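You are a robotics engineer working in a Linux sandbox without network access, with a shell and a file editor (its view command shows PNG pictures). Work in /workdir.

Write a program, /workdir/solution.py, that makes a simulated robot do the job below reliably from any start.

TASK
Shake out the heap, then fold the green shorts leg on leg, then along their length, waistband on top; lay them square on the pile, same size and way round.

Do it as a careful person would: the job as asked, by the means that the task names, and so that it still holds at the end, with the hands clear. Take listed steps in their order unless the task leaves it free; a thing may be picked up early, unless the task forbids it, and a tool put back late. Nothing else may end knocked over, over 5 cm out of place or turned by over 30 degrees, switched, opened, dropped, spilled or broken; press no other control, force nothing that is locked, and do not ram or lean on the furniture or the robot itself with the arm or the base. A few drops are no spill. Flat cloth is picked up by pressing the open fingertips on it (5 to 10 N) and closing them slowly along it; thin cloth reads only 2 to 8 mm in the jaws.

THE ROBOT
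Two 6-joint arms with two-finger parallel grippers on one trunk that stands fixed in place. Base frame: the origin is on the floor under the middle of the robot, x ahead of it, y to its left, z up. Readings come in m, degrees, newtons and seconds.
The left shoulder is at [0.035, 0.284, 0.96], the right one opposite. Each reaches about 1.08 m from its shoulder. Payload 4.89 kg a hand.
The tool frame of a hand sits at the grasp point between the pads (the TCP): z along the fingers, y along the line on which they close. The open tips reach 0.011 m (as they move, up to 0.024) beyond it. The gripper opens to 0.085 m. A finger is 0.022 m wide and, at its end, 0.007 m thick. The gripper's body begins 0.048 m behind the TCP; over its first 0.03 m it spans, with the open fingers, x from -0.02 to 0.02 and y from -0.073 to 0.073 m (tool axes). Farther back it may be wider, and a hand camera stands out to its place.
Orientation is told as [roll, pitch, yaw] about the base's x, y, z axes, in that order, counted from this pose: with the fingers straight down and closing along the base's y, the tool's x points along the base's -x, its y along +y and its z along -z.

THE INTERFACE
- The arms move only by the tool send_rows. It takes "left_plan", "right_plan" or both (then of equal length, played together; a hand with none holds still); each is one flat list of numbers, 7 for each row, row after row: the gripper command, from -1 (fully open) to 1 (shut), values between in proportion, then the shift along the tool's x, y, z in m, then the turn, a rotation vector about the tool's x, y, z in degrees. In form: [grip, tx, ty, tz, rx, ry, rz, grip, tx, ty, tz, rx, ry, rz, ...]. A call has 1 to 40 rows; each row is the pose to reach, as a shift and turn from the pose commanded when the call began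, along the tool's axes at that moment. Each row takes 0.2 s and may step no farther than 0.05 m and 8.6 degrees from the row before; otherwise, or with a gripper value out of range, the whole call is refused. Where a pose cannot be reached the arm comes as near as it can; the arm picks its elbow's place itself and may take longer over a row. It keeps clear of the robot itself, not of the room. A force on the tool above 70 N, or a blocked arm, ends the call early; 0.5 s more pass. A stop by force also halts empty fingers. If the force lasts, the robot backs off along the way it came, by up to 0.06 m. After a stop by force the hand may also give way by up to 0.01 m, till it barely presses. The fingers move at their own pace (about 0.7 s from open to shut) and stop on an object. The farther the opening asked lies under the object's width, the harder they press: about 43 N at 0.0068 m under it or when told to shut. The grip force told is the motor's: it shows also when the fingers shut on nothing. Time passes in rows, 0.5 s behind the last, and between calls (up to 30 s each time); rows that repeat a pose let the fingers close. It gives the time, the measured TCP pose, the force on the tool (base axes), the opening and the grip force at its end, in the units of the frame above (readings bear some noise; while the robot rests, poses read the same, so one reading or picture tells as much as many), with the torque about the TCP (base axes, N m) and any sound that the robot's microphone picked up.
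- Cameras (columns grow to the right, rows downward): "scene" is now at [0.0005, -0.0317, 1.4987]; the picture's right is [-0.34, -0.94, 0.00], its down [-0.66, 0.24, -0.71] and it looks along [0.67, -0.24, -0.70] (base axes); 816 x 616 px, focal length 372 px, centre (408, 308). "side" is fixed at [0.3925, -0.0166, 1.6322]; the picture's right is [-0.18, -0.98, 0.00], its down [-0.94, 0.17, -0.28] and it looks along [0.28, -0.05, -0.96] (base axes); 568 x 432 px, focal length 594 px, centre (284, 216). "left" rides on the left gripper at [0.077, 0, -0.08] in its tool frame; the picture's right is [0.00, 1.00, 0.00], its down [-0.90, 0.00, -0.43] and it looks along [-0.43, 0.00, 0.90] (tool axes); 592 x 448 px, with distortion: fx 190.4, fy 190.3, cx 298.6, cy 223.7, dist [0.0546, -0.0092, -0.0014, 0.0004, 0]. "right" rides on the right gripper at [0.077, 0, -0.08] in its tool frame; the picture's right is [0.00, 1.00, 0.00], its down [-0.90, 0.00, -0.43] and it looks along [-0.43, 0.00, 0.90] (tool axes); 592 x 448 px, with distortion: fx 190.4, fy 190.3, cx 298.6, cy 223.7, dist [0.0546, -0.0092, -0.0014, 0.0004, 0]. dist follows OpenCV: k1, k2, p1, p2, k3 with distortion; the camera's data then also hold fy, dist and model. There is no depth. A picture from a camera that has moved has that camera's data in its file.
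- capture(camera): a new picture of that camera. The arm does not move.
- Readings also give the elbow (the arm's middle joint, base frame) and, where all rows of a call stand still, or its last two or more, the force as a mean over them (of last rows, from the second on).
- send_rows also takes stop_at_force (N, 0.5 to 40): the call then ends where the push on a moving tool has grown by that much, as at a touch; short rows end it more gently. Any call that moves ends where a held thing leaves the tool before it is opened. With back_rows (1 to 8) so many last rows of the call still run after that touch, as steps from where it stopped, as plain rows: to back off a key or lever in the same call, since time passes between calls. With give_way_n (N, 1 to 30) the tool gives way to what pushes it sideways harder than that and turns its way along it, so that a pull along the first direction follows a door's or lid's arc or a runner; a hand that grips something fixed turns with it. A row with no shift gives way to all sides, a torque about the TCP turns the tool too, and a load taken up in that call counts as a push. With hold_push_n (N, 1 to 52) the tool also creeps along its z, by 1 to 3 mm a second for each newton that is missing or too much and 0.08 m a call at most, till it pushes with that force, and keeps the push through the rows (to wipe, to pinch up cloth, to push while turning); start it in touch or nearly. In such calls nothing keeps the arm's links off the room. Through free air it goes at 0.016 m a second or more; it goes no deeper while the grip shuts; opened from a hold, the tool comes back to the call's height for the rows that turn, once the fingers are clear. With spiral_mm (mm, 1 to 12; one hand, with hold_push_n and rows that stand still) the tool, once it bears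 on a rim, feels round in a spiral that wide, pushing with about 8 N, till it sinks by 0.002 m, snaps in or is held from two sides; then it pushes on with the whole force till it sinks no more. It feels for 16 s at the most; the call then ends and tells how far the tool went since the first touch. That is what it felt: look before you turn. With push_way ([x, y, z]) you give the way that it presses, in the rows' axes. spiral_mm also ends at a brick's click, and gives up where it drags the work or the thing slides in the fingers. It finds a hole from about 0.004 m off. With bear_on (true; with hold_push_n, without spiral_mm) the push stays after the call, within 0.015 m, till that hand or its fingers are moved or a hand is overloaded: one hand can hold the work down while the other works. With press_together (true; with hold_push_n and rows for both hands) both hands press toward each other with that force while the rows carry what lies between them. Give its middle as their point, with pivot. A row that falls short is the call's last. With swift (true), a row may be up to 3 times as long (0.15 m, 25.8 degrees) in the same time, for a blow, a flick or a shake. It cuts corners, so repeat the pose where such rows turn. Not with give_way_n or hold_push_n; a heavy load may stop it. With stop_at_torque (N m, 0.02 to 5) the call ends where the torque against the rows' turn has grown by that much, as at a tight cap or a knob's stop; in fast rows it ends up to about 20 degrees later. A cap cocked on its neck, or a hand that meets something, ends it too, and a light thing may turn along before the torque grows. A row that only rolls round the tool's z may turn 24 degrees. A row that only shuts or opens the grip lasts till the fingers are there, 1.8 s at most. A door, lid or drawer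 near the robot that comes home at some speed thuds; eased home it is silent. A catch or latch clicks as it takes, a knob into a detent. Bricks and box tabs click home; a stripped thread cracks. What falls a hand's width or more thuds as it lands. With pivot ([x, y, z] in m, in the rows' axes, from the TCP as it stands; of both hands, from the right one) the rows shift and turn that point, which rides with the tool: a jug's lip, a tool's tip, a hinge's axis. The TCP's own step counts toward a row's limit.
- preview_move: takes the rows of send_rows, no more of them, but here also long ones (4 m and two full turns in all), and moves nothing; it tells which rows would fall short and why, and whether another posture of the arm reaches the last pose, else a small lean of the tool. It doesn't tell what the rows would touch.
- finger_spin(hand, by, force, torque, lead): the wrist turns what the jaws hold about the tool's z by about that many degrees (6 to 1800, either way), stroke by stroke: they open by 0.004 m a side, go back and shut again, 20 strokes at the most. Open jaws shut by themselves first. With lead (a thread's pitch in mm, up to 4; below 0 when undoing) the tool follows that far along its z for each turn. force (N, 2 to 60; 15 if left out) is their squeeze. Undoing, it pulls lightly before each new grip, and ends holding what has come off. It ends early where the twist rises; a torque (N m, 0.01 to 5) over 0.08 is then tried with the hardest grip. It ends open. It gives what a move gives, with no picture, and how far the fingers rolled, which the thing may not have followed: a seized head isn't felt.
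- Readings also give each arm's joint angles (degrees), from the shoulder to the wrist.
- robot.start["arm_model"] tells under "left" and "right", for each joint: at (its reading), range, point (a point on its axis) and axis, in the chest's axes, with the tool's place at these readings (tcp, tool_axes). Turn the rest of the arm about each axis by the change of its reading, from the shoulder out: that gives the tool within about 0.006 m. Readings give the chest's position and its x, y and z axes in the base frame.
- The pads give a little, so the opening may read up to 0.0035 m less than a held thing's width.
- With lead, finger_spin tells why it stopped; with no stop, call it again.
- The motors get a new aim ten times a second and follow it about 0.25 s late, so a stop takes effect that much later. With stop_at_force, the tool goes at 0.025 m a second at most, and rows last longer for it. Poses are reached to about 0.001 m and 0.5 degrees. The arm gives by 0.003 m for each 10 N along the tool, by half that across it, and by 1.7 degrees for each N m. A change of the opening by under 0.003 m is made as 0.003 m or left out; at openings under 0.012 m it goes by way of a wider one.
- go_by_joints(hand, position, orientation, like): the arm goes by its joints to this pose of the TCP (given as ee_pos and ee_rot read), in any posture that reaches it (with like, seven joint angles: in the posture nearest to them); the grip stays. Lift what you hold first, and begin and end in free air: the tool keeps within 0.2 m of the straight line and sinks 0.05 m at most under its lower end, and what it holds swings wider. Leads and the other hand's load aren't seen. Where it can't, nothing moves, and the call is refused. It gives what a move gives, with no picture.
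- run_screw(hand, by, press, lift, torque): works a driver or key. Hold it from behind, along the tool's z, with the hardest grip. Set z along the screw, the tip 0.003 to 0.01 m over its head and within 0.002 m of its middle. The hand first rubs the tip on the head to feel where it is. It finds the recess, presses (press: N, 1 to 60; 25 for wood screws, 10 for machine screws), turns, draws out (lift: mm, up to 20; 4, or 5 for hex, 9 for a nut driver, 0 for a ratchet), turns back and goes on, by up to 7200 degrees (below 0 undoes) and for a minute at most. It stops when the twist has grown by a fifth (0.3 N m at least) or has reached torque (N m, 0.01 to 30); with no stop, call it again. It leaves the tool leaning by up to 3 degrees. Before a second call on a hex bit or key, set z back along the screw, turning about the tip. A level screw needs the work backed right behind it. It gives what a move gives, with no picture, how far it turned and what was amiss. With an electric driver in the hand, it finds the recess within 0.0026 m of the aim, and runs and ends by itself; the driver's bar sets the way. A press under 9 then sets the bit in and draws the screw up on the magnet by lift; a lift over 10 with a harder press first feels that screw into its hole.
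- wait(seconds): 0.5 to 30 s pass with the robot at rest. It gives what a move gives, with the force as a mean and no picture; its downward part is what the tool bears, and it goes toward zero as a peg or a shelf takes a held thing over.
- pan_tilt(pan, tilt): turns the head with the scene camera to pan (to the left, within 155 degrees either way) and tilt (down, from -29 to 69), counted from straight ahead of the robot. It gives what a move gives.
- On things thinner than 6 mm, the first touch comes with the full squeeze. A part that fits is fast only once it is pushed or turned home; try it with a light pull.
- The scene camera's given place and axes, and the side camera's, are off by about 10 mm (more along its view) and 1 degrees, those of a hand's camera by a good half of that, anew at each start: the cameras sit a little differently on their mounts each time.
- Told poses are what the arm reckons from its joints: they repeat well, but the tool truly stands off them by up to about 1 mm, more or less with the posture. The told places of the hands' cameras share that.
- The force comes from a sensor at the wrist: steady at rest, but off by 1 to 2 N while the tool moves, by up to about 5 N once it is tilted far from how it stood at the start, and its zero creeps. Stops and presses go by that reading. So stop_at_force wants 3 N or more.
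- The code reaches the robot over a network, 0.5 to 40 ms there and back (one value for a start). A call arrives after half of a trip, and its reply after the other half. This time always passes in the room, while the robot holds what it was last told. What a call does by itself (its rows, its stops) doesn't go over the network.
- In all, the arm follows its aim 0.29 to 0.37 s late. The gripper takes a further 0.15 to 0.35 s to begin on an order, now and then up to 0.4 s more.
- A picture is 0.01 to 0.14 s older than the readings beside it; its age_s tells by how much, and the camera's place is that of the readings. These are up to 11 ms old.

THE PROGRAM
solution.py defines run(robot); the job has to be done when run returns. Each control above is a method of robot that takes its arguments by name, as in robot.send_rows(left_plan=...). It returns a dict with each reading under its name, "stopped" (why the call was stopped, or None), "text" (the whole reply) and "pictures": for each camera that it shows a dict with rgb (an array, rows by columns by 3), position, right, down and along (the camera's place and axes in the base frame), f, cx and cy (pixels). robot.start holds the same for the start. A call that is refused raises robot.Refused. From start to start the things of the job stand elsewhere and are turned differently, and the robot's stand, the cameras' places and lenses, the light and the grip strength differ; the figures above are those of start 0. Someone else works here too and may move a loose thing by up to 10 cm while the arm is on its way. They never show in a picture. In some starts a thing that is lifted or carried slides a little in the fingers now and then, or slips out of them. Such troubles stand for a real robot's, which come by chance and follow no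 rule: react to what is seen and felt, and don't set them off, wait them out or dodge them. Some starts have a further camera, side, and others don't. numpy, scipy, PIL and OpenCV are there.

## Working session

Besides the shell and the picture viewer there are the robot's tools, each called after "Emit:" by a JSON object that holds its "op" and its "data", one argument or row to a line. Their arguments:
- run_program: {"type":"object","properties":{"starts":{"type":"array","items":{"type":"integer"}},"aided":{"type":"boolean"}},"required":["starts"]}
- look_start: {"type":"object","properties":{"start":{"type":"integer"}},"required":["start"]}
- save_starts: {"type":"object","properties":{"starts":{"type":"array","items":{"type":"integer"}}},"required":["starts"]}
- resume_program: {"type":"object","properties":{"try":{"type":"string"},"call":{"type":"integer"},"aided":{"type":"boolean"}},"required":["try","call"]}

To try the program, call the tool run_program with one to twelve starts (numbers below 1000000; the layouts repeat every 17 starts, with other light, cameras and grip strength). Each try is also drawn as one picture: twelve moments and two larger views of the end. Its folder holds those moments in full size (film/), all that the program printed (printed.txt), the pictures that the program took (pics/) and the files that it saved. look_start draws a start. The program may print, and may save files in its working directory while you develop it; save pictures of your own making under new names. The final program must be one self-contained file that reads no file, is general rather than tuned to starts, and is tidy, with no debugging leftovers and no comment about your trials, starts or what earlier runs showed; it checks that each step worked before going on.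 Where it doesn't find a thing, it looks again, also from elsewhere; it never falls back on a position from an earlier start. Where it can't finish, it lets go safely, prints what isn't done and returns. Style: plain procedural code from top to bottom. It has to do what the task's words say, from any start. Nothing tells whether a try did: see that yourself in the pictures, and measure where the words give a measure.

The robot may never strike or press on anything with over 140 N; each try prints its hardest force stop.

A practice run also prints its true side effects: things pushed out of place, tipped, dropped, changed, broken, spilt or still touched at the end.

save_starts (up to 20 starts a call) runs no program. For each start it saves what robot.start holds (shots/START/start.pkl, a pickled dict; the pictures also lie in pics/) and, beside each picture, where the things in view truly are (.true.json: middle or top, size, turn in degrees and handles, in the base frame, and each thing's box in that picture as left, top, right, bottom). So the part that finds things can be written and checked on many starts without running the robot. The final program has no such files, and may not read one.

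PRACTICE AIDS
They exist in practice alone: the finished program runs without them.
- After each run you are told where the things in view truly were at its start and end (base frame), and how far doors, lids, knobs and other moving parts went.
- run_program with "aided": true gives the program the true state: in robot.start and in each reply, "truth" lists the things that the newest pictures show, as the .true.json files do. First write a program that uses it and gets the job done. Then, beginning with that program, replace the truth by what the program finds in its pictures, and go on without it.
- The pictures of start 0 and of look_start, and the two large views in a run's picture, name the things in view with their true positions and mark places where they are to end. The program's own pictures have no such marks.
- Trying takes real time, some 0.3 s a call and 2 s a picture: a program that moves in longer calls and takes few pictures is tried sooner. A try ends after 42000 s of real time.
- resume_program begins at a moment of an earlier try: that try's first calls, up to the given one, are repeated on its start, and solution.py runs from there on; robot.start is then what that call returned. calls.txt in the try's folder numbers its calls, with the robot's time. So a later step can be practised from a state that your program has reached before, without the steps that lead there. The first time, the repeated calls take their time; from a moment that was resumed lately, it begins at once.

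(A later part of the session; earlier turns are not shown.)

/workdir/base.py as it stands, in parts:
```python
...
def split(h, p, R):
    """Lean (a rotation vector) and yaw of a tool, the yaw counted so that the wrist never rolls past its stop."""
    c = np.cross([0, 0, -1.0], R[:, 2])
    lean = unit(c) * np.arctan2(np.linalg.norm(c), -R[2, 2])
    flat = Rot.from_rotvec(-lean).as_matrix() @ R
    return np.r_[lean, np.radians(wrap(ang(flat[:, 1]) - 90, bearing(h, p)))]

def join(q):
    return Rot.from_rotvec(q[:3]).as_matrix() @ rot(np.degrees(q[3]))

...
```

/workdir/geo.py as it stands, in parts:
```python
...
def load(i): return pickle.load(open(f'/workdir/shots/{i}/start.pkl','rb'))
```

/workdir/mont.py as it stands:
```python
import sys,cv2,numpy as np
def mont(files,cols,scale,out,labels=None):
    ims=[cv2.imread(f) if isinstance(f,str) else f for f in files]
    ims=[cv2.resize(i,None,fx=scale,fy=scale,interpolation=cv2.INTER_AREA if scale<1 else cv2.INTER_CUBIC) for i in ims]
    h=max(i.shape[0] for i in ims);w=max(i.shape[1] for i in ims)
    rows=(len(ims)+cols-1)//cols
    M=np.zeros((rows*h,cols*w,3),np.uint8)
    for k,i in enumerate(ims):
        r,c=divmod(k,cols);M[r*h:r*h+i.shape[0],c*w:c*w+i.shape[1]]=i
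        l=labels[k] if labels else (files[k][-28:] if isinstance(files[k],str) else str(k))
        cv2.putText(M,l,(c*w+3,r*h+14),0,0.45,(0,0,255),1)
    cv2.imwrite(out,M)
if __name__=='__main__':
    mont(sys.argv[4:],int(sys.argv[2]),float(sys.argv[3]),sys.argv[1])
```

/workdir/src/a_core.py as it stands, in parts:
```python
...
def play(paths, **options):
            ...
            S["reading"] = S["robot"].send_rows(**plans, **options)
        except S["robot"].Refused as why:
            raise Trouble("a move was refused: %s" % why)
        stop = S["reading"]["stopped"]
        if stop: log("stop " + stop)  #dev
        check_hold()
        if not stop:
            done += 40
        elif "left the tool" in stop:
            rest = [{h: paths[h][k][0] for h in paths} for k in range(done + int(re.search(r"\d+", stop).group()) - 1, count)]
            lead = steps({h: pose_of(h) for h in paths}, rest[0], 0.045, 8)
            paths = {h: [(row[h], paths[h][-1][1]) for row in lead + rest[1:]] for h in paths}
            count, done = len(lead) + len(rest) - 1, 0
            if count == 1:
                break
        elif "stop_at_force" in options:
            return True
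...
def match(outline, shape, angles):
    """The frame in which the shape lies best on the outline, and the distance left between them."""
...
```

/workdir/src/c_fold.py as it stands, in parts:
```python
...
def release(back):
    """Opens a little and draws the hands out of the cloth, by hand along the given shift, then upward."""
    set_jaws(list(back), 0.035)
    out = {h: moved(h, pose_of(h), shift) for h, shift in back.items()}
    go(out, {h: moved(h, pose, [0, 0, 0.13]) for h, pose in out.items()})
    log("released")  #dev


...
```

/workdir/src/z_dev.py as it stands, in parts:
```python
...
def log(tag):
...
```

```bash
cd /workdir; cat > pl.py <<'EOF'
import sys,re
# pl.py run starts : one line of events per start
for s in sys.argv[2].split(','):
    out=[];L=open(f'runs/{sys.argv[1]}_start{s}/log.txt').read().split('\n')
    for i,l in enumerate(L):
        m=re.match(r'\[(.*)\] real (\d+) t ([\d.]+).*?w ([\d.-]+).*w ([\d.-]+)',l)
        if m:
            t=m[1];o=re.search(r'open ([\d.]+)',L[i+1])
            if t in('at','shaken','released') or t.startswith(('survey','touched','edge','gaps')):continue
            if t=='pinched': t='P(%.0f,%.0f)'%(float(m[4])*1e3,float(m[5])*1e3)
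            if t.startswith('close'): t=t[:10]
            if t.startswith('see'): t='\n   %s t%.0f #%s %s'%(t,float(m[3]),n,o[1] if o else '')
            out.append(t.replace('the tool','').replace('  ',' ')[:70]);real=m[2]
        elif l.startswith('    snap'): n=l.split()[1]
    print('==',s,'real',real,'; '.join(out))
EOF
python pl.py 008 0,1,2,3,4,5,7,10,12,13,14,16
```

```text
== 0 real 5328 layout 0 variant es; stop stopped in row 2 (left hand): the force on changed by as much as ; 
  see heap t23 #5 0.19; P(6,85); hang 0.670; trouble the trailing end is not seen; 
  see heap t61 #9 0.28; P(4,50); hang 0.615; P(2,4); 
  see spread t110 #13 0.49; close 0.47; waist error [0.384 0.303]; P(3,3); stretched 0.377 0.5; laid flat; 
  see flat t153 #16 0.57; flat? error 0.0475 area 0.141; close 0.55; waist error [0.009 0.028]; P(5,3); stretched 0.326 7.8; laid flat; 
  see flat t191 #19 0.82; flat? error 0.0125 area 0.205; hem 0.457 gap [-0.018 0.059] waist [-0.182 0.192]; P(0,0); trouble the right hand has no cloth; 
  see flat t210 #20 0.83; flat? error 0.0130 area 0.205; hem 0.459 gap [-0.019 0.056] waist [-0.181 0.193]; P(3,7); stretched 0.458 4.1; laid half
== 1 real 3218 layout 1 variant mp; stop stopped in row 3 (left hand): the force on changed by as much as ; 
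  see heap t22 #5 0.19; P(4,85); hang 0.565; P(4,3); 
  see spread t69 #9 0.63; close 0.97; waist error [0.004 0.004]; P(0,9); trouble the left hand has no cloth; 
  see spread t103 #12 0.36; close 0.81; waist error [0.003 0.022]; P(3,6); stretched 0.343 5.3; laid flat; 
  see flat t139 #15 0.87; flat? error 0.0100 area 0.203; hem 0.450 gap [-0.041 0.023] waist [-0.189 0.184]; stop stopped in row 13 (left hand): the arm was blocked (arm near the ; trouble stopped in row 13 (left hand): the arm was blocked (arm near t; 
  see flat t152 #16 0.87; flat? error 0.0103 area 0.203; hem 0.450 gap [-0.041 0.025] waist [-0.19  0.185]; P(0,0); trouble the right hand has no cloth; 
  see flat t168 #17 0.87; flat? error 0.0104 area 0.203; hem 0.449 gap [-0.04  0.021] waist [-0.189 0.185]; stop stopped in row 13 (left hand): the arm was blocked (arm near the ; trouble stopped in row 13 (left hand): the arm was blocked (arm near t
== 2 real 7466 layout 2 variant ec; stop stopped in row 3 (right hand): the force on changed by as much as; 
  see heap t23 #5 0.19; P(6,85); hang 0.590; trouble the trailing end is not seen; 
  see heap t60 #9 0.26; P(35,7); hang 0.520; trouble the trailing end is not seen; 
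  see heap t92 #12 0.19; P(6,85); hang 0.555; P(4,6); hang 0.615; P(6,4); 
  see spread t168 #19 0.35; waist missed; true corners off outline by [0.01 0.007]; P(6,85); hang 0.645; P(4,7); 
  see spread t213 #25 0.32; close 0.54; waist error [0.154 0.196]; P(3,4); stretched 0.361 2.9; laid flat; 
  see flat t262 #29 0.51; flat? error 0.0729 area 0.118; close 0.42; close 0.37; close 0.37; waist missed; true corners off outline by [0.026 0.005]; P(8,85); hang 0.605; P(7,8)
== 3 real 5685 layout 3 variant es; stop stopped in row 3 (left hand): the force on changed by as much as ; 
  see heap t23 #5 0.19; P(7,85); hang 0.595; trouble the trailing end is not seen; 
  see heap t60 #9 0.21; P(85,7); hang 0.425; P(6,6); stop stopped in row 15 (left hand): the held thing left ; the commande; trouble the left hand has no cloth; 
  see heap t111 #13 0.32; P(4,85); hang 0.650; P(4,5); 
  see spread t152 #17 0.51; close 0.56; waist error [0.154 0.182]; P(0,85); trouble the left hand has no cloth; 
  see spread t175 #19 0.51; close 0.25; close 0.26; waist missed; true corners off outline by [0.076 0.014]; P(6,85); hang 0.620; P(4,7); 
  see spread t232 #26 0.34; close 0.60; waist error [0.155 0.09 ]; P(3,6); stretched 0.372 1.3; laid flat
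== 4 real 4916 layout 4 variant ms; stop stopped in row 3 (left hand): the force on changed by as much as ; 
  see heap t23 #5 0.19; P(6,85); hang 0.585; P(4,7); 
  see spread t75 #10 0.52; close 1.00; waist error [0.009 0.01 ]; P(10,5); stretched 0.345 5.9; laid flat; 
  see flat t112 #13 0.92; flat? error 0.0100 area 0.223; hem 0.461 gap [-0.039 0.038] waist [-0.2  0.197]; stop stopped in row 4 (left hand): the held thing left ; the commanded; P(2,5); stretched 0.445 3.4; laid half; 
  see half t140 #17 0.47; half? error 0.0184 area 0.106; P(3,85); folded drag 0.06; 
  see pack t167 #18 0.29; pack? error 0.0265 size [0.327 0.29 ]; P(7,85); pack up; on pile; end
== 5 real 7295 layout 5 variant mc; stop stopped in row 2 (left hand): the force on changed by as much as ; 
  see heap t21 #5 0.19; P(6,85); hang 0.615; trouble the trailing end is not seen; 
  see heap t58 #9 0.25; P(85,7); hang 0.525; P(7,2); hang 0.640; P(3,8); 
  see spread t135 #15 0.58; close 0.68; waist error [0.415 0.117]; P(3,4); stretched 0.281 5.4; laid flat; 
  see flat t177 #18 0.64; flat? error 0.0587 area 0.153; waist missed; true corners off outline by [0.046 0.069]; P(3,36); hang 0.615; P(3,8); 
  see spread t225 #22 0.53; close 0.18; close 0.19; waist missed; true corners off outline by [0.099 0.009]; P(3,35); hang 0.660; P(3,6); 
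  see spread t282 #28 0.58; waist missed; true corners off outline by [0.089 0.009]; P(85,6); hang 0.635; P(6,3)
== 7 real 8111 layout 7 variant ep; stop stopped in row 2 (left hand): the force on changed by as much as ; 
  see heap t22 #5 0.19; P(9,85); hang 0.300; trouble the trailing end is not seen; 
  see heap t59 #9 0.15; P(85,6); hang 0.515; P(8,4); hang 0.630; P(6,3); 
  see spread t133 #16 0.47; close 0.33; close 0.32; close 0.32; waist missed; true corners off outline by [0.009 0.07 ]; P(85,6); hang 0.545; P(4,5); hang 0.695; P(3,4); 
  see spread t204 #25 0.75; close 0.76; waist error [0.004 0.013]; P(7,3); stretched 0.345 2.9; laid flat; 
  see flat t236 #28 0.9; flat? error 0.0145 area 0.216; hem 0.443 gap [-0.052 0.044] waist [-0.206 0.207]; P(0,7); trouble the left hand has no cloth; 
  see flat t269 #30 0.34; flat? error 0.1055 area 0.079; close 0.58; waist error [0.095 0.166]; P(8,4); stretched 0.231 6.1; laid flat
== 10 real 6939 layout 10 variant mc; stop stopped in row 3 (right hand): the force on changed by as much as; 
  see heap t29 #5 0.19; P(85,8); hang 0.300; trouble the trailing end is not seen; 
  see heap t64 #9 0.21; P(50,7); hang 0.600; P(7,4); 
  see spread t106 #14 0.44; close 0.33; waist missed; true corners off outline by [0.015 0.001]; P(5,85); hang 0.515; P(4,2); hang 0.670; P(8,2); 
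  see spread t175 #23 0.71; close 0.72; waist error [0.005 0.022]; P(4,7); stretched 0.357 5.2; stop stopped in row 8 (right hand): the force on passed its limit at 7; trouble stopped in row 8 (right hand): the force on passed its limit a; 
  see spread t217 #26 0.24; close 0.78; waist error [0.082 0.02 ]; P(3,4); stretched 0.377 2.1; stop stopped in row 8 (right hand): the force on passed its limit at 7; trouble stopped in row 8 (right hand): the force on passed its limit a; 
  see spread t267 #29 0.21; close 0.18; close 0.07; waist missed; true corners off outline by [0.033 0.015]; P(35,8); hang 0.605; trouble the trailing end is not seen
== 12 real 7251 layout 12 variant ep; stop stopped in row 2 (right hand): the force on changed by as much as; 
  see heap t25 #5 0.18; P(85,8); hang 0.640; trouble the trailing end is not seen; 
  see heap t58 #8 0.23; P(50,12); hang 0.585; trouble the trailing end is not seen; 
  see heap t93 #11 0.21; P(50,10); hang 0.640; trouble the trailing end is not seen; 
  see heap t129 #15 0.28; P(50,5); hang 0.520; P(3,4); hang 0.570; P(3,3); 
  see spread t201 #21 0.58; close 0.44; close 0.47; waist error [0.087 0.194]; P(4,4); stretched 0.260 24.4; laid flat; 
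  see flat t249 #25 0.67; flat? error 0.0624 area 0.157; close 0.83; waist error [0.084 0.061]; P(4,8); stretched 0.324 4.7; laid flat
== 13 real 7067 layout 13 variant es; stop stopped in row 2 (left hand): the force on changed by as much as ; 
  see heap t23 #5 0.19; P(9,85); hang 0.330; trouble the trailing end is not seen; 
  see heap t60 #9 0.18; P(4,50); hang 0.615; P(2,7); 
  see spread t106 #13 0.54; close -0.0; waist missed; true corners off outline by [0.041 0.007]; P(3,85); hang 0.735; trouble the trailing end is not seen; 
  see spread t144 #17 0.28; close 0.40; close 0.48; waist error [0.127 0.171]; P(4,6); stretched 0.310 3.4; laid flat; 
  see flat t182 #21 0.45; flat? error 0.0856 area 0.106; close 0.34; close 0.29; waist missed; true corners off outline by [0.004 0.014]; P(2,35); hang 0.740; trouble the trailing end is not seen; 
  see flat t222 #26 0.25; flat? error 0.1285 area 0.058; close 0.56; waist error [0.093 0.021]; P(7,4); stretched 0.378 1.2; laid flat
== 14 real 7873 layout 14 variant ms; stop stopped in row 2 (right hand): the force on changed by as much as; 
  see heap t21 #5 0.19; P(8,85); hang 0.605; trouble the trailing end is not seen; 
  see heap t54 #9 0.21; P(8,51); hang 0.520; P(6,8); hang 0.600; P(4,8); 
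  see spread t119 #16 0.45; close 0.81; waist error [0.163 0.173]; P(4,3); stretched 0.347 2.9; laid flat; 
  see flat t160 #19 0.51; flat? error 0.0670 area 0.122; close 0.06; close 0.17; waist missed; true corners off outline by [0.028 0.027]; P(85,4); hang 0.695; trouble the trailing end is not seen; 
  see flat t205 #24 0.27; flat? error 0.1211 area 0.064; close 0.55; waist error [0.025 0.238]; P(4,5); stretched 0.371 0.8; laid flat; 
  see flat t262 #27 0.43; flat? error 0.0732 area 0.100; waist missed; true corners off outline by [0.066 0.005]; P(85,8); hang 0.485; P(5,8); hang 0.665; P(4,4)
== 16 real 6044 layout 16 variant ec; stop stopped in row 3 (left hand): the force on changed by as much as ; 
  see heap t23 #5 0.19; P(8,85); hang 0.565; P(7,5); 
  see spread t66 #9 0.54; waist missed; true corners off outline by [0.017 0.039]; P(85,2); hang 0.605; P(8,2); 
  see spread t108 #13 0.67; close 0.98; waist error [0.013 0.018]; P(4,5); stretched 0.334 7.2; laid flat; 
  see flat t148 #16 0.88; flat? error 0.0155 area 0.203; hem 0.449 gap [-0.073 0.019] waist [-0.206 0.196]; P(0,8); trouble the left hand has no cloth; 
  see flat t177 #18 0.42; flat? error 0.0962 area 0.095; close 0.23; close 0.45; waist missed; true corners off outline by [0.007 0.014]; P(85,6); hang 0.585; P(8,3); 
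  see spread t236 #24 0.62; close 1.00; waist error [0.024 0.011]; P(4,4); stretched 0.346 4.8; laid flat
```

```bash
cd /workdir && cat > sn.py <<'EOF'
import sys,glob,pickle,cv2,numpy as np
from mont import mont
# sn.py cols scale run start:n,n,n ...
cols,scale,run=int(sys.argv[1]),float(sys.argv[2]),sys.argv[3]
ims=[];lab=[]
for a in sys.argv[4:]:
    s,ns=a.split(':')
    for n in ns.split(','):
        f=glob.glob(f'runs/{run}_start{s}/snap_{int(n):02d}_*.pkl')[0]
        p=pickle.load(open(f,'rb'));im=p['rgb'][...,::-1].copy()
        if im.shape[1]>700: im=cv2.resize(im,(592,448),interpolation=cv2.INTER_AREA)
        ims.append(im);lab.append(s+' '+f.split('snap_')[1][:-4])
mont(ims,cols,scale,'tmp/a.png',lab)
EOF
python sn.py 4 0.7 008 0:6,7 2:6,7 3:6,7 7:6,7 10:6,7 1:6,7 4:6,7 16:6,7
```

```text
(no output)
```

View /workdir/tmp/a.png

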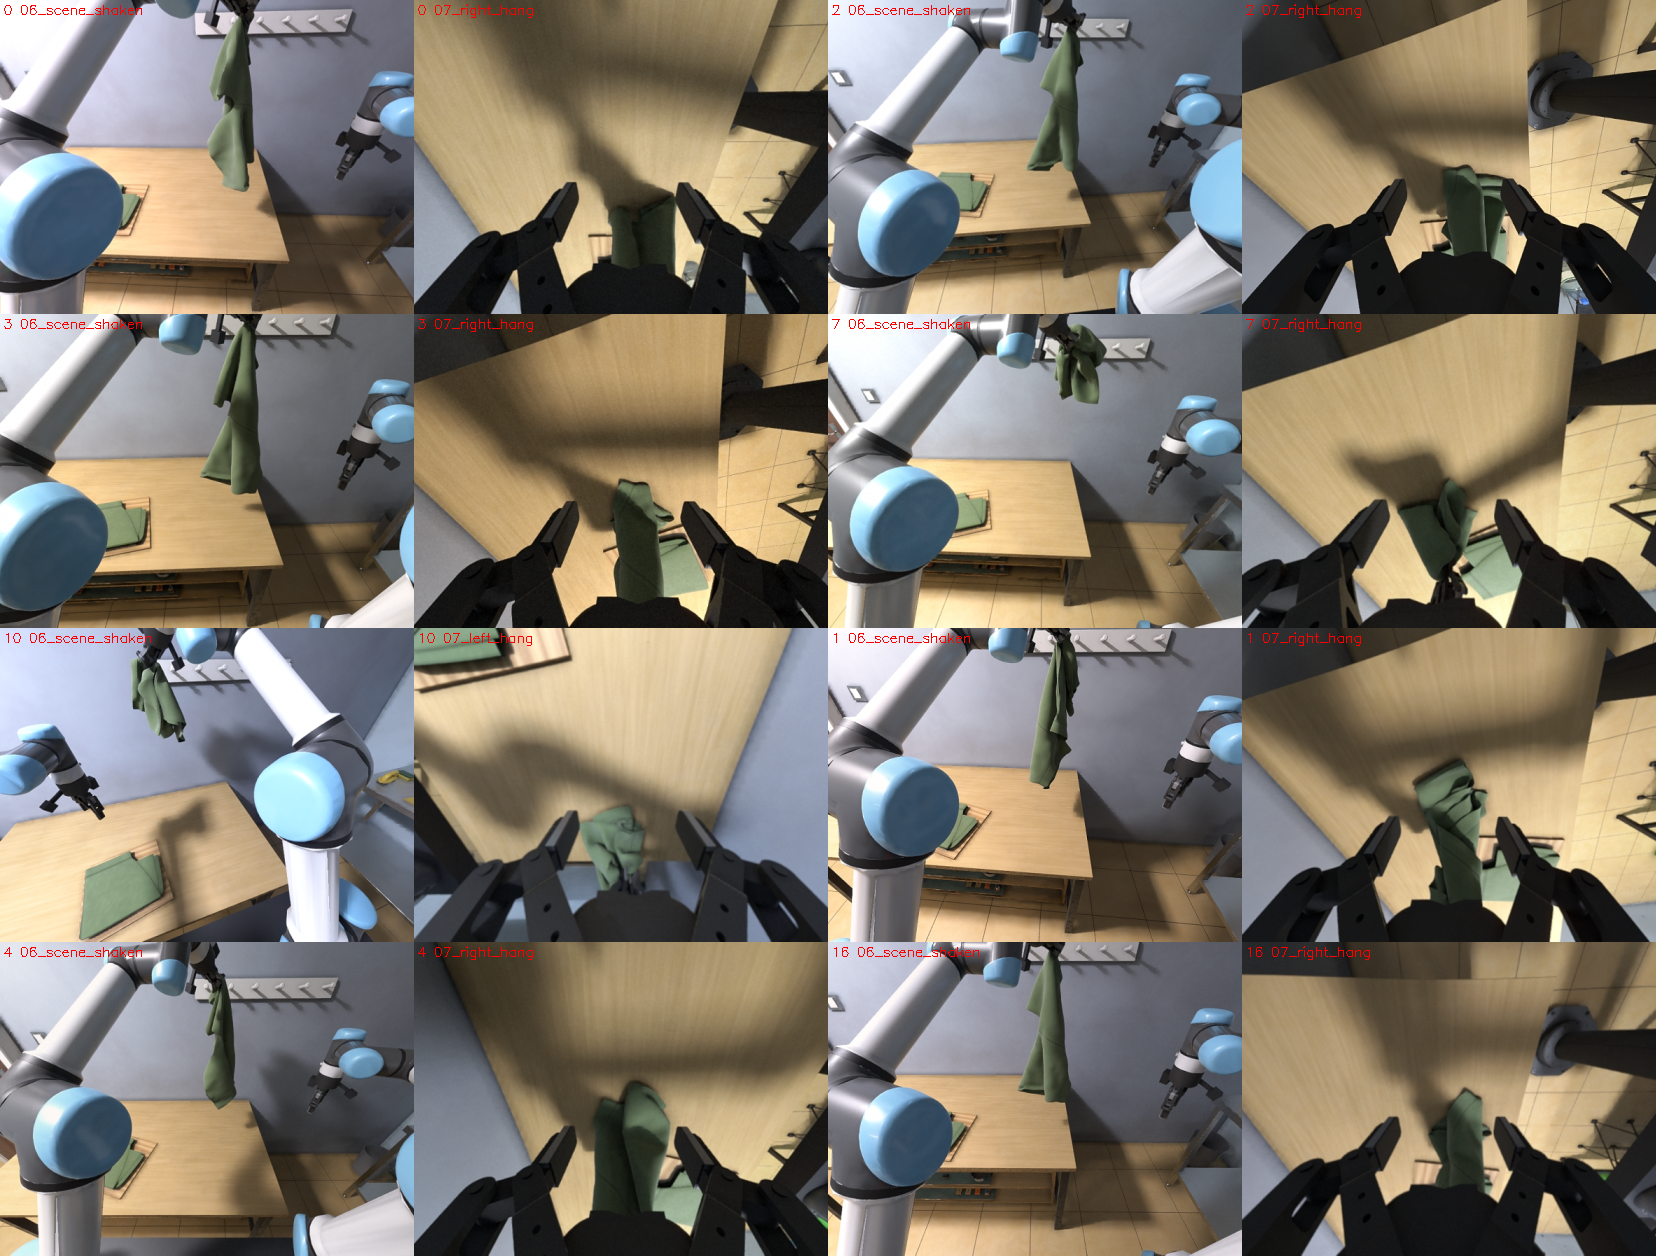

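```bash
cd /workdir && python sn.py 5 0.62 008 0:12,13 1:8,9 2:18,19,24,25 3:16,17,25,26 4:9,10 5:14,15,22,28 7:16,25 10:14,23 12:21 13:13 14:16 16:8,9,13,24
```

```text
(no output)
```

View /workdir/tmp/a.png

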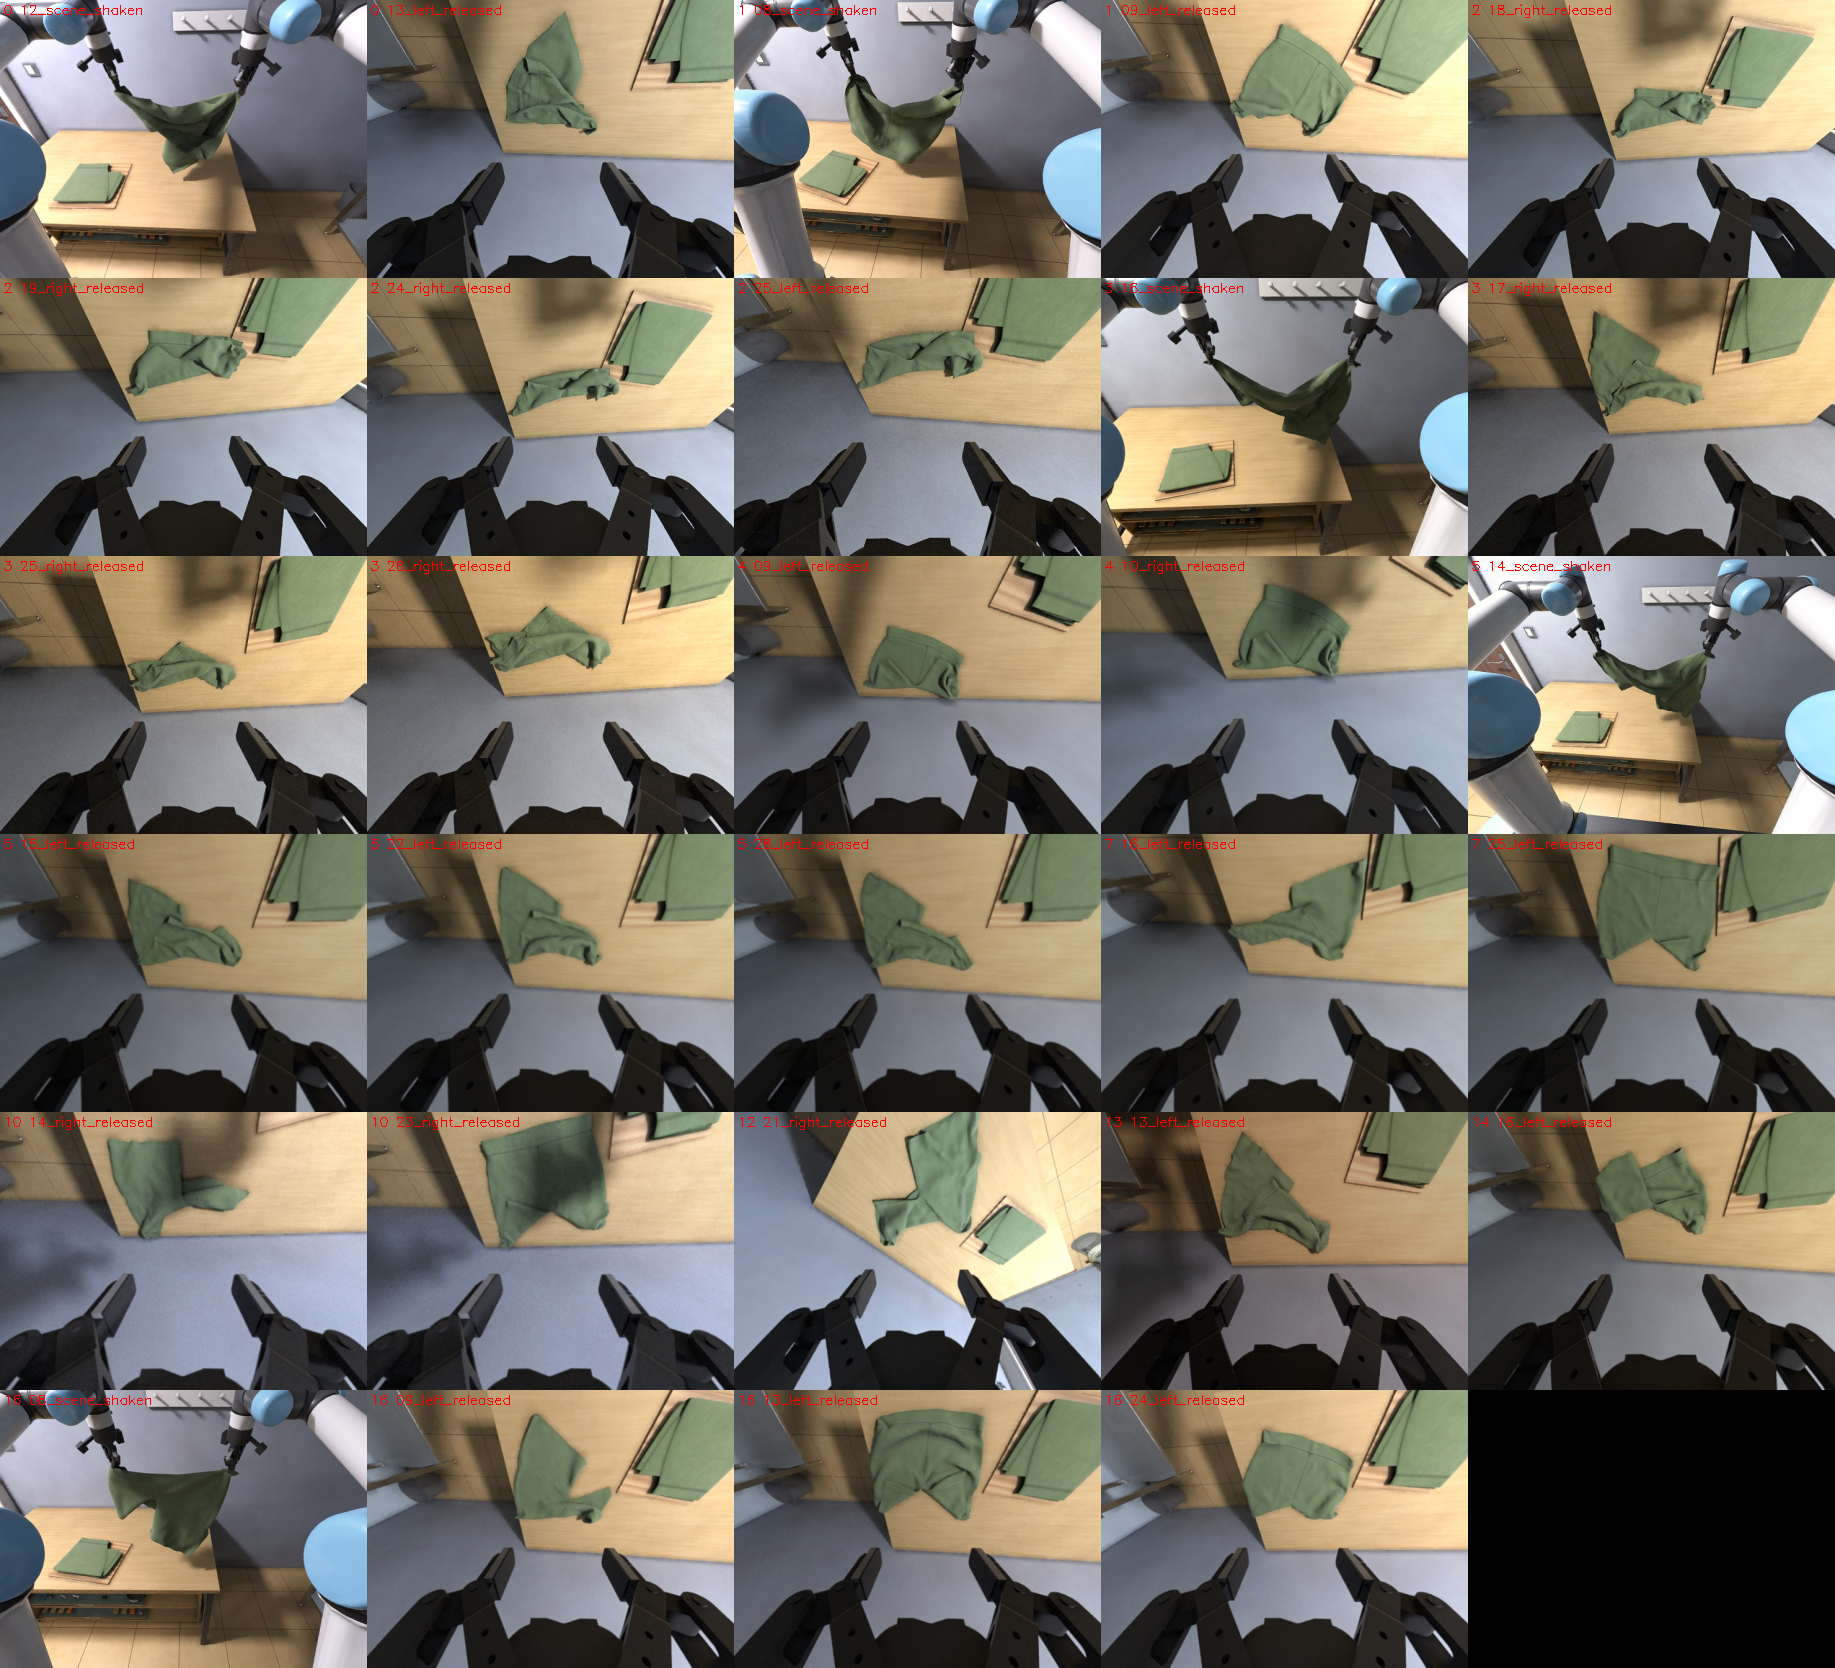

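```bash
cd /workdir && python sn.py 4 0.78 008 0:18,19,21,22 1:14,15 7:27,28 16:15,16 4:12,13,14,15,16,17,18,19,20,21 && cp tmp/a.png tmp/b.png && ls runs/008_start4 && python sn.py 3 1 008 4:22,23,24 0:23 12:24,25
```

```text
calls.txt
film
film.png
log.txt
pics
printed.txt
snap_01_left_layout.pkl
snap_02_right_layout.pkl
snap_03_scene_layout.pkl
snap_04_left_touched.pkl
snap_05_right_survey.pkl
snap_06_scene_shaken.pkl
snap_07_right_hang.pkl
snap_08_scene_shaken.pkl
snap_09_left_released.pkl
snap_10_right_released.pkl
snap_11_left_edge.pkl
snap_12_scene_shaken.pkl
snap_13_left_released.pkl
snap_14_scene_shaken.pkl
snap_15_right_shaken.pkl
snap_16_left_shaken.pkl
snap_17_right_released.pkl
snap_18_left_released.pkl
snap_19_left_pack.pkl
snap_20_scene_pack.pkl
snap_21_left_pack.pkl
snap_22_scene_pack.pkl
snap_23_left_released.pkl
snap_24_scene_released.pkl
solution.py
```

View /workdir/tmp/b.png

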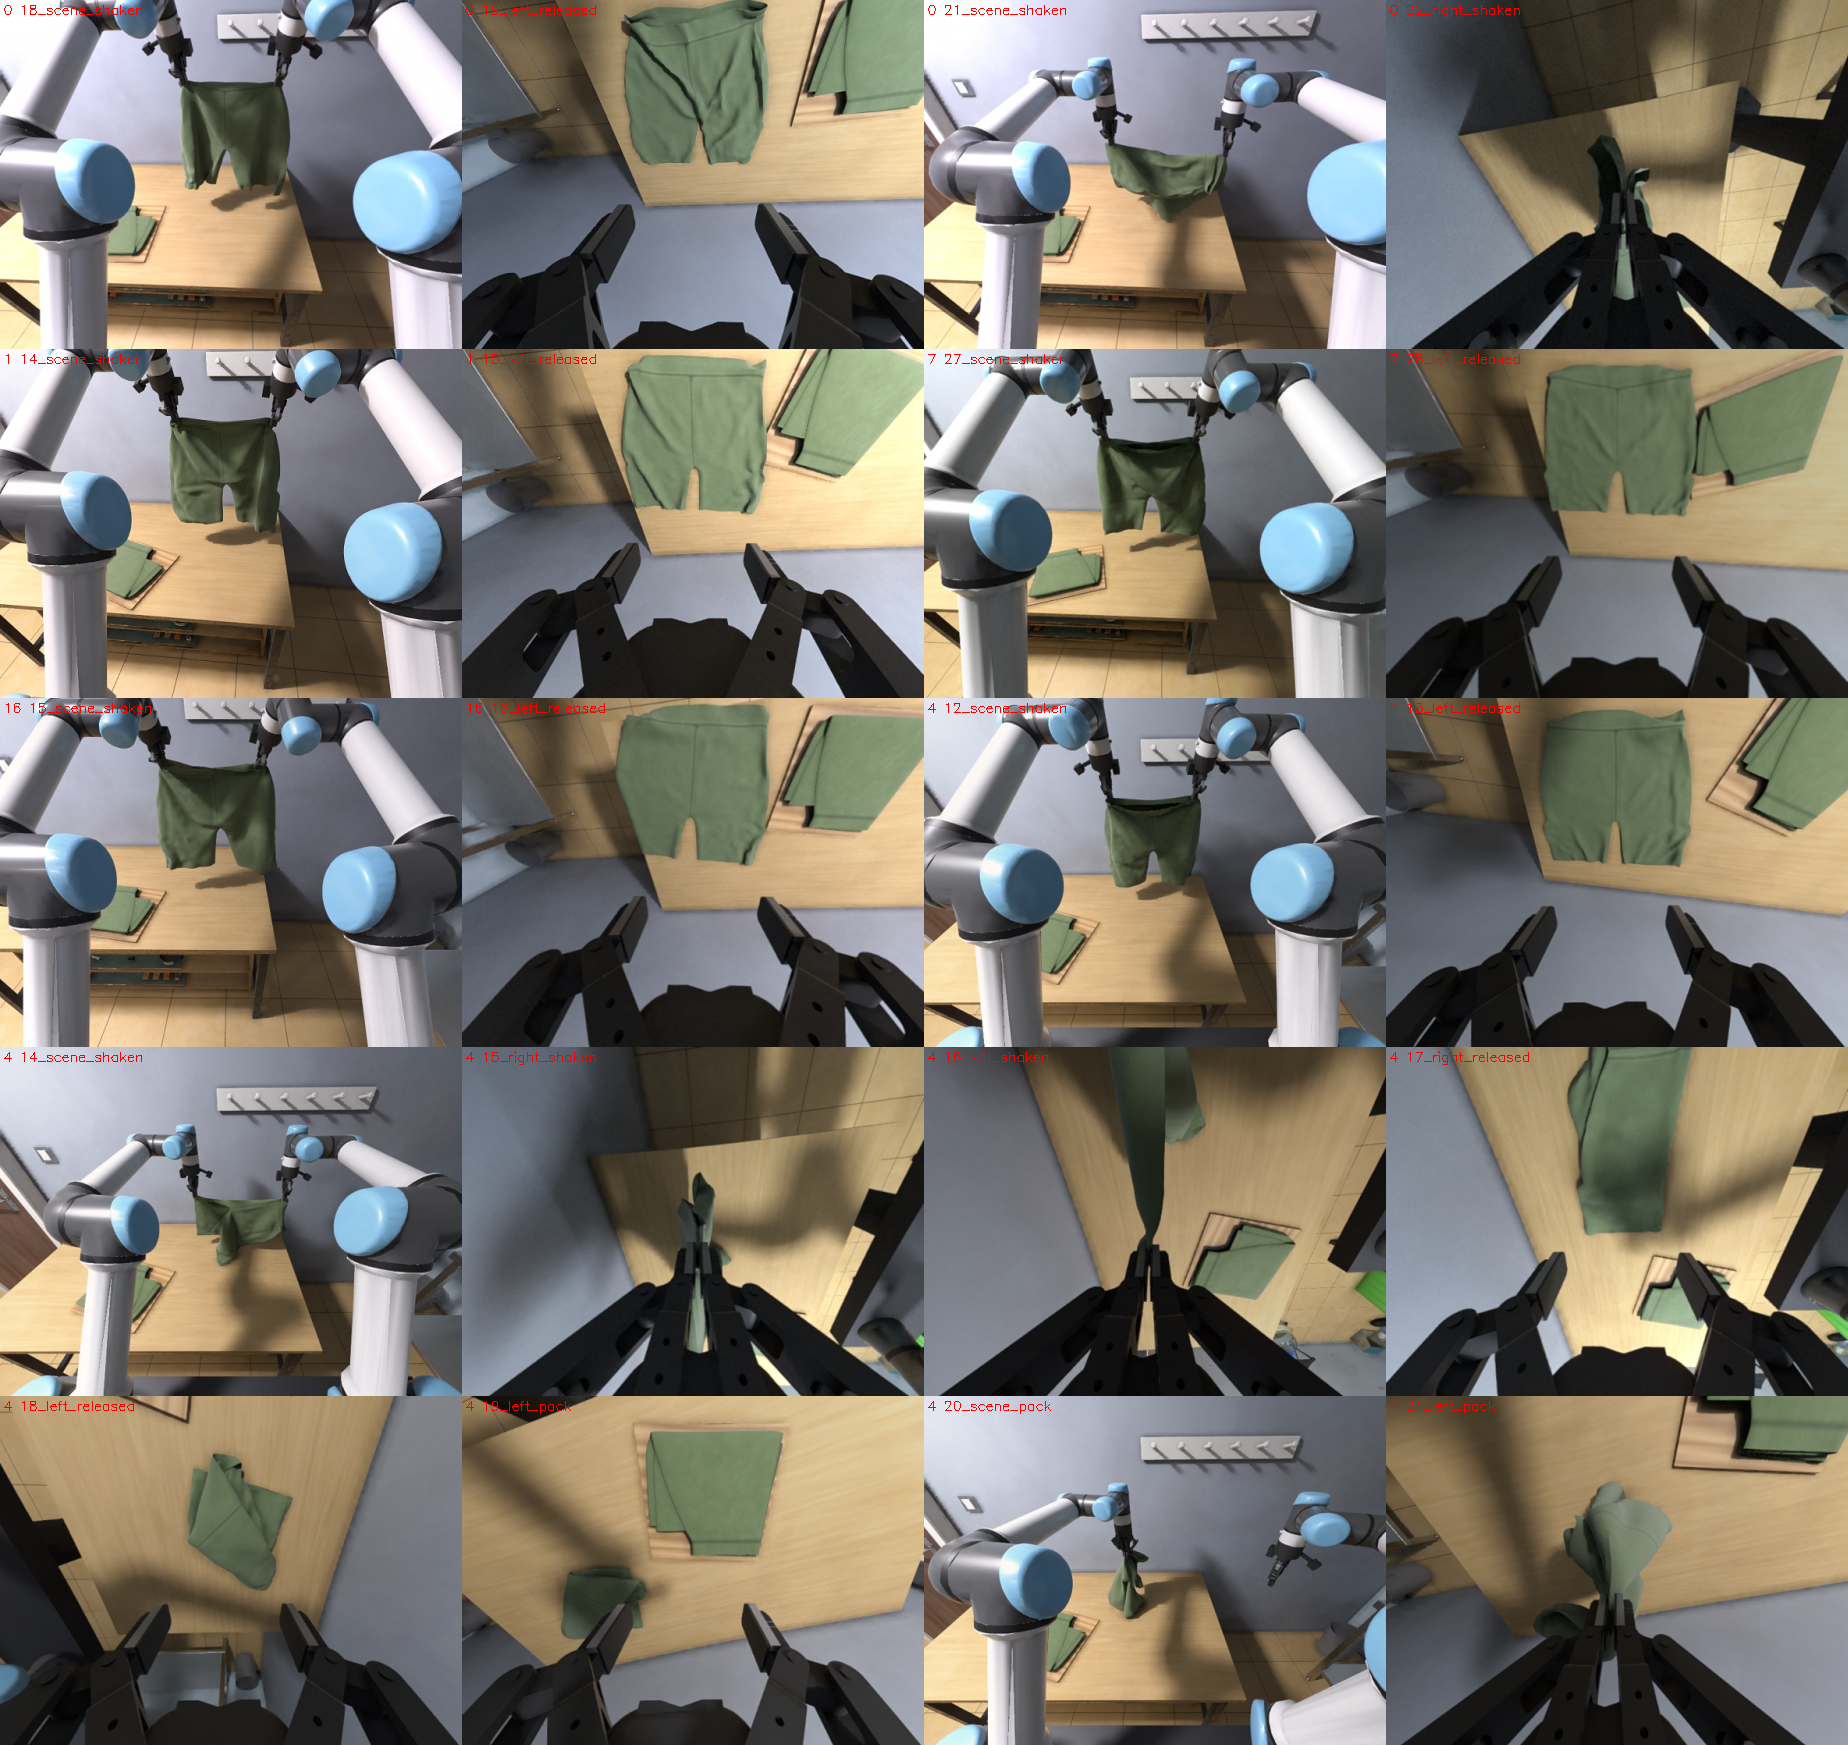

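View /workdir/tmp/a.png

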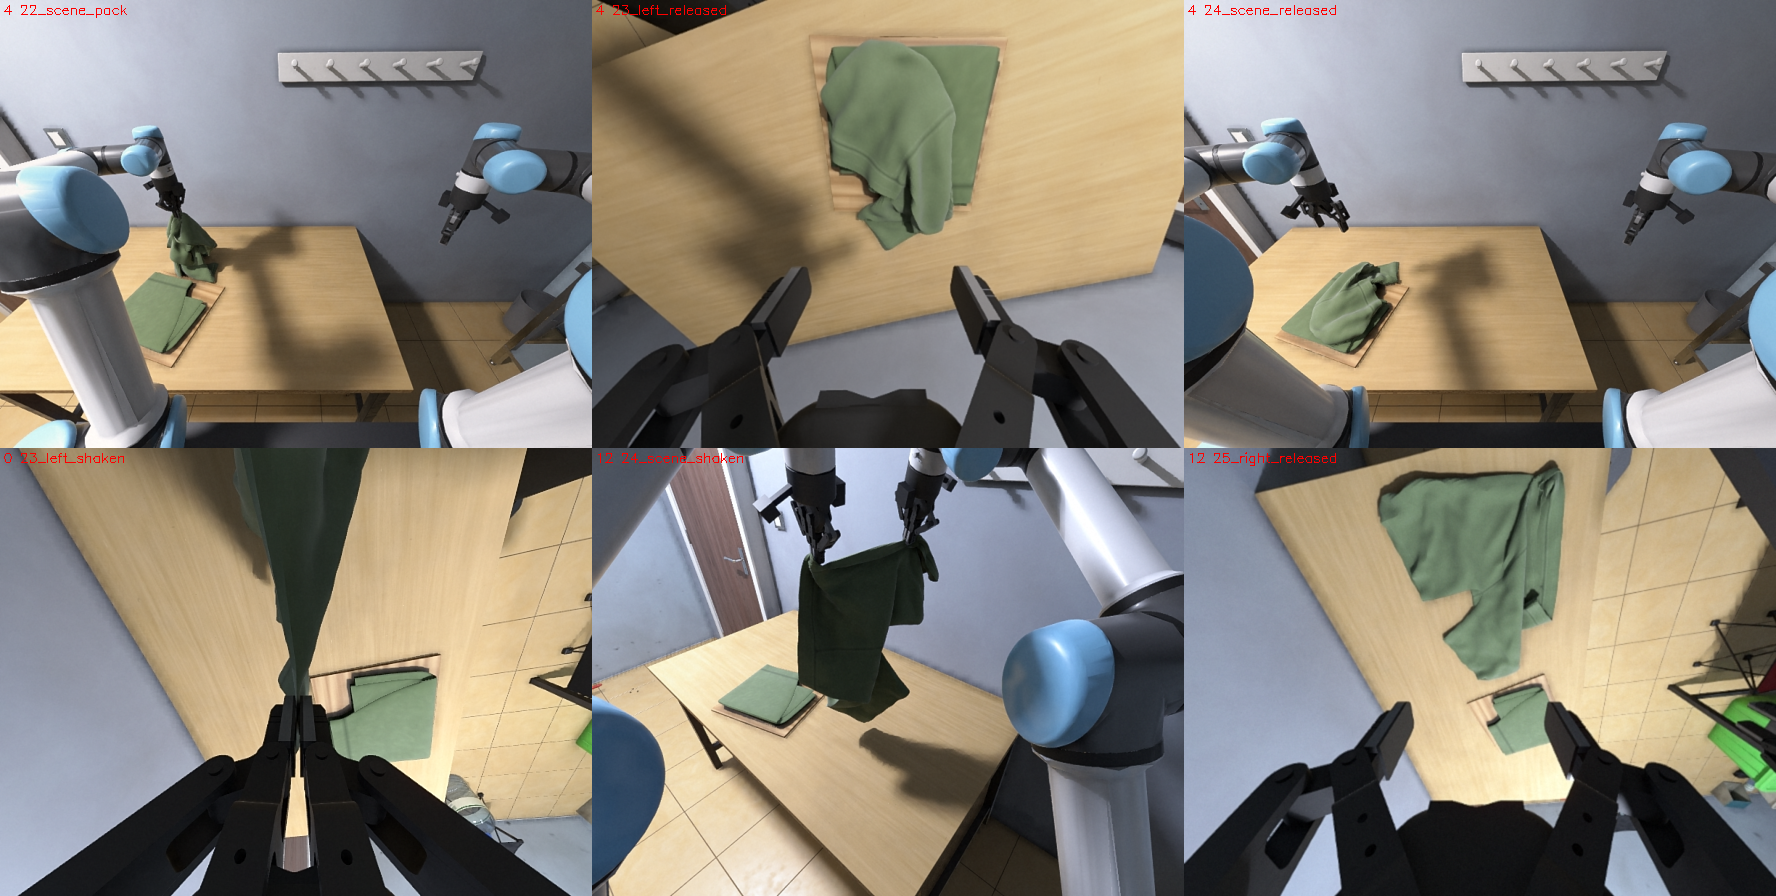

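```bash
cd /workdir && grep -h "^\[stop" runs/008_start1/log.txt runs/008_start10/log.txt runs/008_start3/log.txt runs/008_start4/log.txt | cut -c1-520 | grep -v "changed by as much"; grep -h -B3 "^\[stop stopped in row 8" runs/008_start10/log.txt | grep shaken | cut -c1-300; grep -h "^\[survey" runs/008_start*/log.txt | sed 's/\] real.*//' ; grep -h "^\[touched" runs/008_start*/log.txt | sed 's/\] real.*//' | tr '\n' ' '
```

```text
[stop stopped in row 13 (left hand): the arm was blocked (arm near the other arm); the commanded pose is now the measured one] real 3140 t 142.5 | l [0.898, 0.092, 0.893, -6.546, 5.152, -1.595] f [0.4, -0.7, -0.6] w 0.0851 | r [0.506, 0.093, 0.887, -2.299, -0.312, -0.288] f [0.9, 0.3, -0.5] w 0.0399
[stop stopped in row 13 (left hand): the arm was blocked (arm near the other arm); the commanded pose is now the measured one] real 3218 t 170.8 | l [0.898, 0.091, 0.893, -6.434, 5.387, -1.31] f [0.9, 0.2, -1.6] w 0.0851 | r [0.505, 0.091, 0.886, -2.1, -0.115, -0.396] f [0.7, 0.3, -0.2] w 0.0403
[stop stopped in row 8 (right hand): the force on the tool passed its limit at 70 N (the readings are from after the stop); the commanded pose is now the measured one] real 4993 t 197.7 | l [0.857, 0.158, 1.233, -70.061, 25.501, -0.171] f [-0.2, -0.7, -2.1] w 0.0040 | r [0.975, -0.171, 1.234, 110.196, 43.457, 8.104] f [-6.6, 1.3, -0.3] w 0.0035
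[stop stopped in row 8 (right hand): the force on the tool passed its limit at 70 N (the readings are from after the stop); the commanded pose is now the measured one] real 5990 t 248.4 | l [0.849, 0.167, 1.237, -69.729, 21.353, 0.809] f [0.4, -1.3, -1.4] w 0.0033 | r [0.975, -0.182, 1.237, 110.301, 43.162, 7.394] f [-9.6, 1.5, 0.8] w 0.0035
[stop stopped in row 15 (left hand): the held thing left the tool; the commanded pose is now the measured one] real 2188 t 99.0 | l [0.657, -0.119, 1.379, -53.929, 34.992, -26.036] f [1.1, -0.3, 0.1] w 0.0000 | r [0.52, -0.48, 1.101, 45.0, -0.424, 0.283] f [-0.7, 0.5, 0.2] w 0.0846
[stop stopped in row 4 (left hand): the held thing left the tool; the commanded pose is now the measured one] real 2562 t 117.8 | l [0.877, 0.012, 0.763, 5.269, 5.143, -0.227] f [-2.8, 0.7, 8.8] w 0.0432 | r [0.452, -0.023, 0.767, 5.199, 0.607, -0.045] f [-0.7, -0.4, 3.6] w 0.0185
[shaken] real 4949 t 195.7 | l [0.662, 0.087, 1.362, -69.681, 18.896, 3.63] f [0.3, -1.2, -2.1] w 0.0040 | r [0.782, -0.242, 1.361, 110.096, 24.324, 5.932] f [-1.5, 1.6, -1.2] w 0.0035
[shaken] real 5942 t 246.3 | l [0.658, 0.097, 1.361, -69.917, 18.75, 3.711] f [0.5, -1.5, -2.0] w 0.0033 | r [0.785, -0.252, 1.361, 109.911, 24.094, 5.656] f [-1.9, 2.1, -1.5] w 0.0035
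[survey level 0.75 pile [0.479 0.724 1.917] edges [(1, 1.17), (-179, -0.39), (-89, 0.3)] work [0.72 0.04]
[survey level 0.76 pile [  0.574   0.713 -14.642] edges [(0, 1.26), (180, -0.47), (-90, 0.17)] work [0.74 0.07]
[survey level 0.77 pile [0.25  0.38  9.759] edges [(0, 1.02), (180, -0.18), (-90, 0.48)] work [ 0.59 -0.19]
[survey level 0.74 pile [  0.92    0.545 -28.823] edges [(135, -0.21), (-135, -0.13), (-45, 0.98)] work [ 0.69 -0.07]
[survey level 0.75 pile [ 0.374  0.917 -8.173] edges [(0, 1.01), (180, -0.24), (-90, 0.03)] work [0.56 0.25]
[survey level 0.73 pile [0.625 0.664 7.952] edges [(0, 1.31), (180, -0.55), (-90, 0.19)] work [0.8  0.06]
[survey level 0.77 pile [ 0.635  0.713 -8.504] edges [(0, 1.36), (180, -0.57), (-90, 0.26)] work [0.81 0.02]
[survey level 0.77 pile [ 0.63   0.526 -7.403] edges [(0, 1.27), (180, -0.51), (-90, 0.32)] work [ 0.77 -0.07]
[survey level 0.77 pile [ 0.497  0.532 10.704] edges [(0, 1.22), (180, -0.46), (-90, 0.31)] work [ 0.76 -0.03]
[survey level 0.77 pile [  0.412   0.7   -15.713] edges [(0, 1.05), (180, -0.26), (-90, 0.32)] work [0.69 0.01]
[survey level 0.75 pile [0.499 0.681 1.876] edges [(0, 1.23), (180, -0.46), (-90, 0.23)] work [0.75 0.06]
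[survey level 0.74 pile [ 0.491  0.572 17.251] edges [(0, 1.2), (180, -0.46), (-90, 0.21)] work [0.77 0.04]
[touched 0.7405 [touched 0.7405 [touched 0.7410 [touched 0.7405 [touched 0.7409 [touched 0.7412 [touched 0.7412 [touched 0.7406 [touched 0.7409 [touched 0.7404 [touched 0.7409 [touched 0.7417 
```

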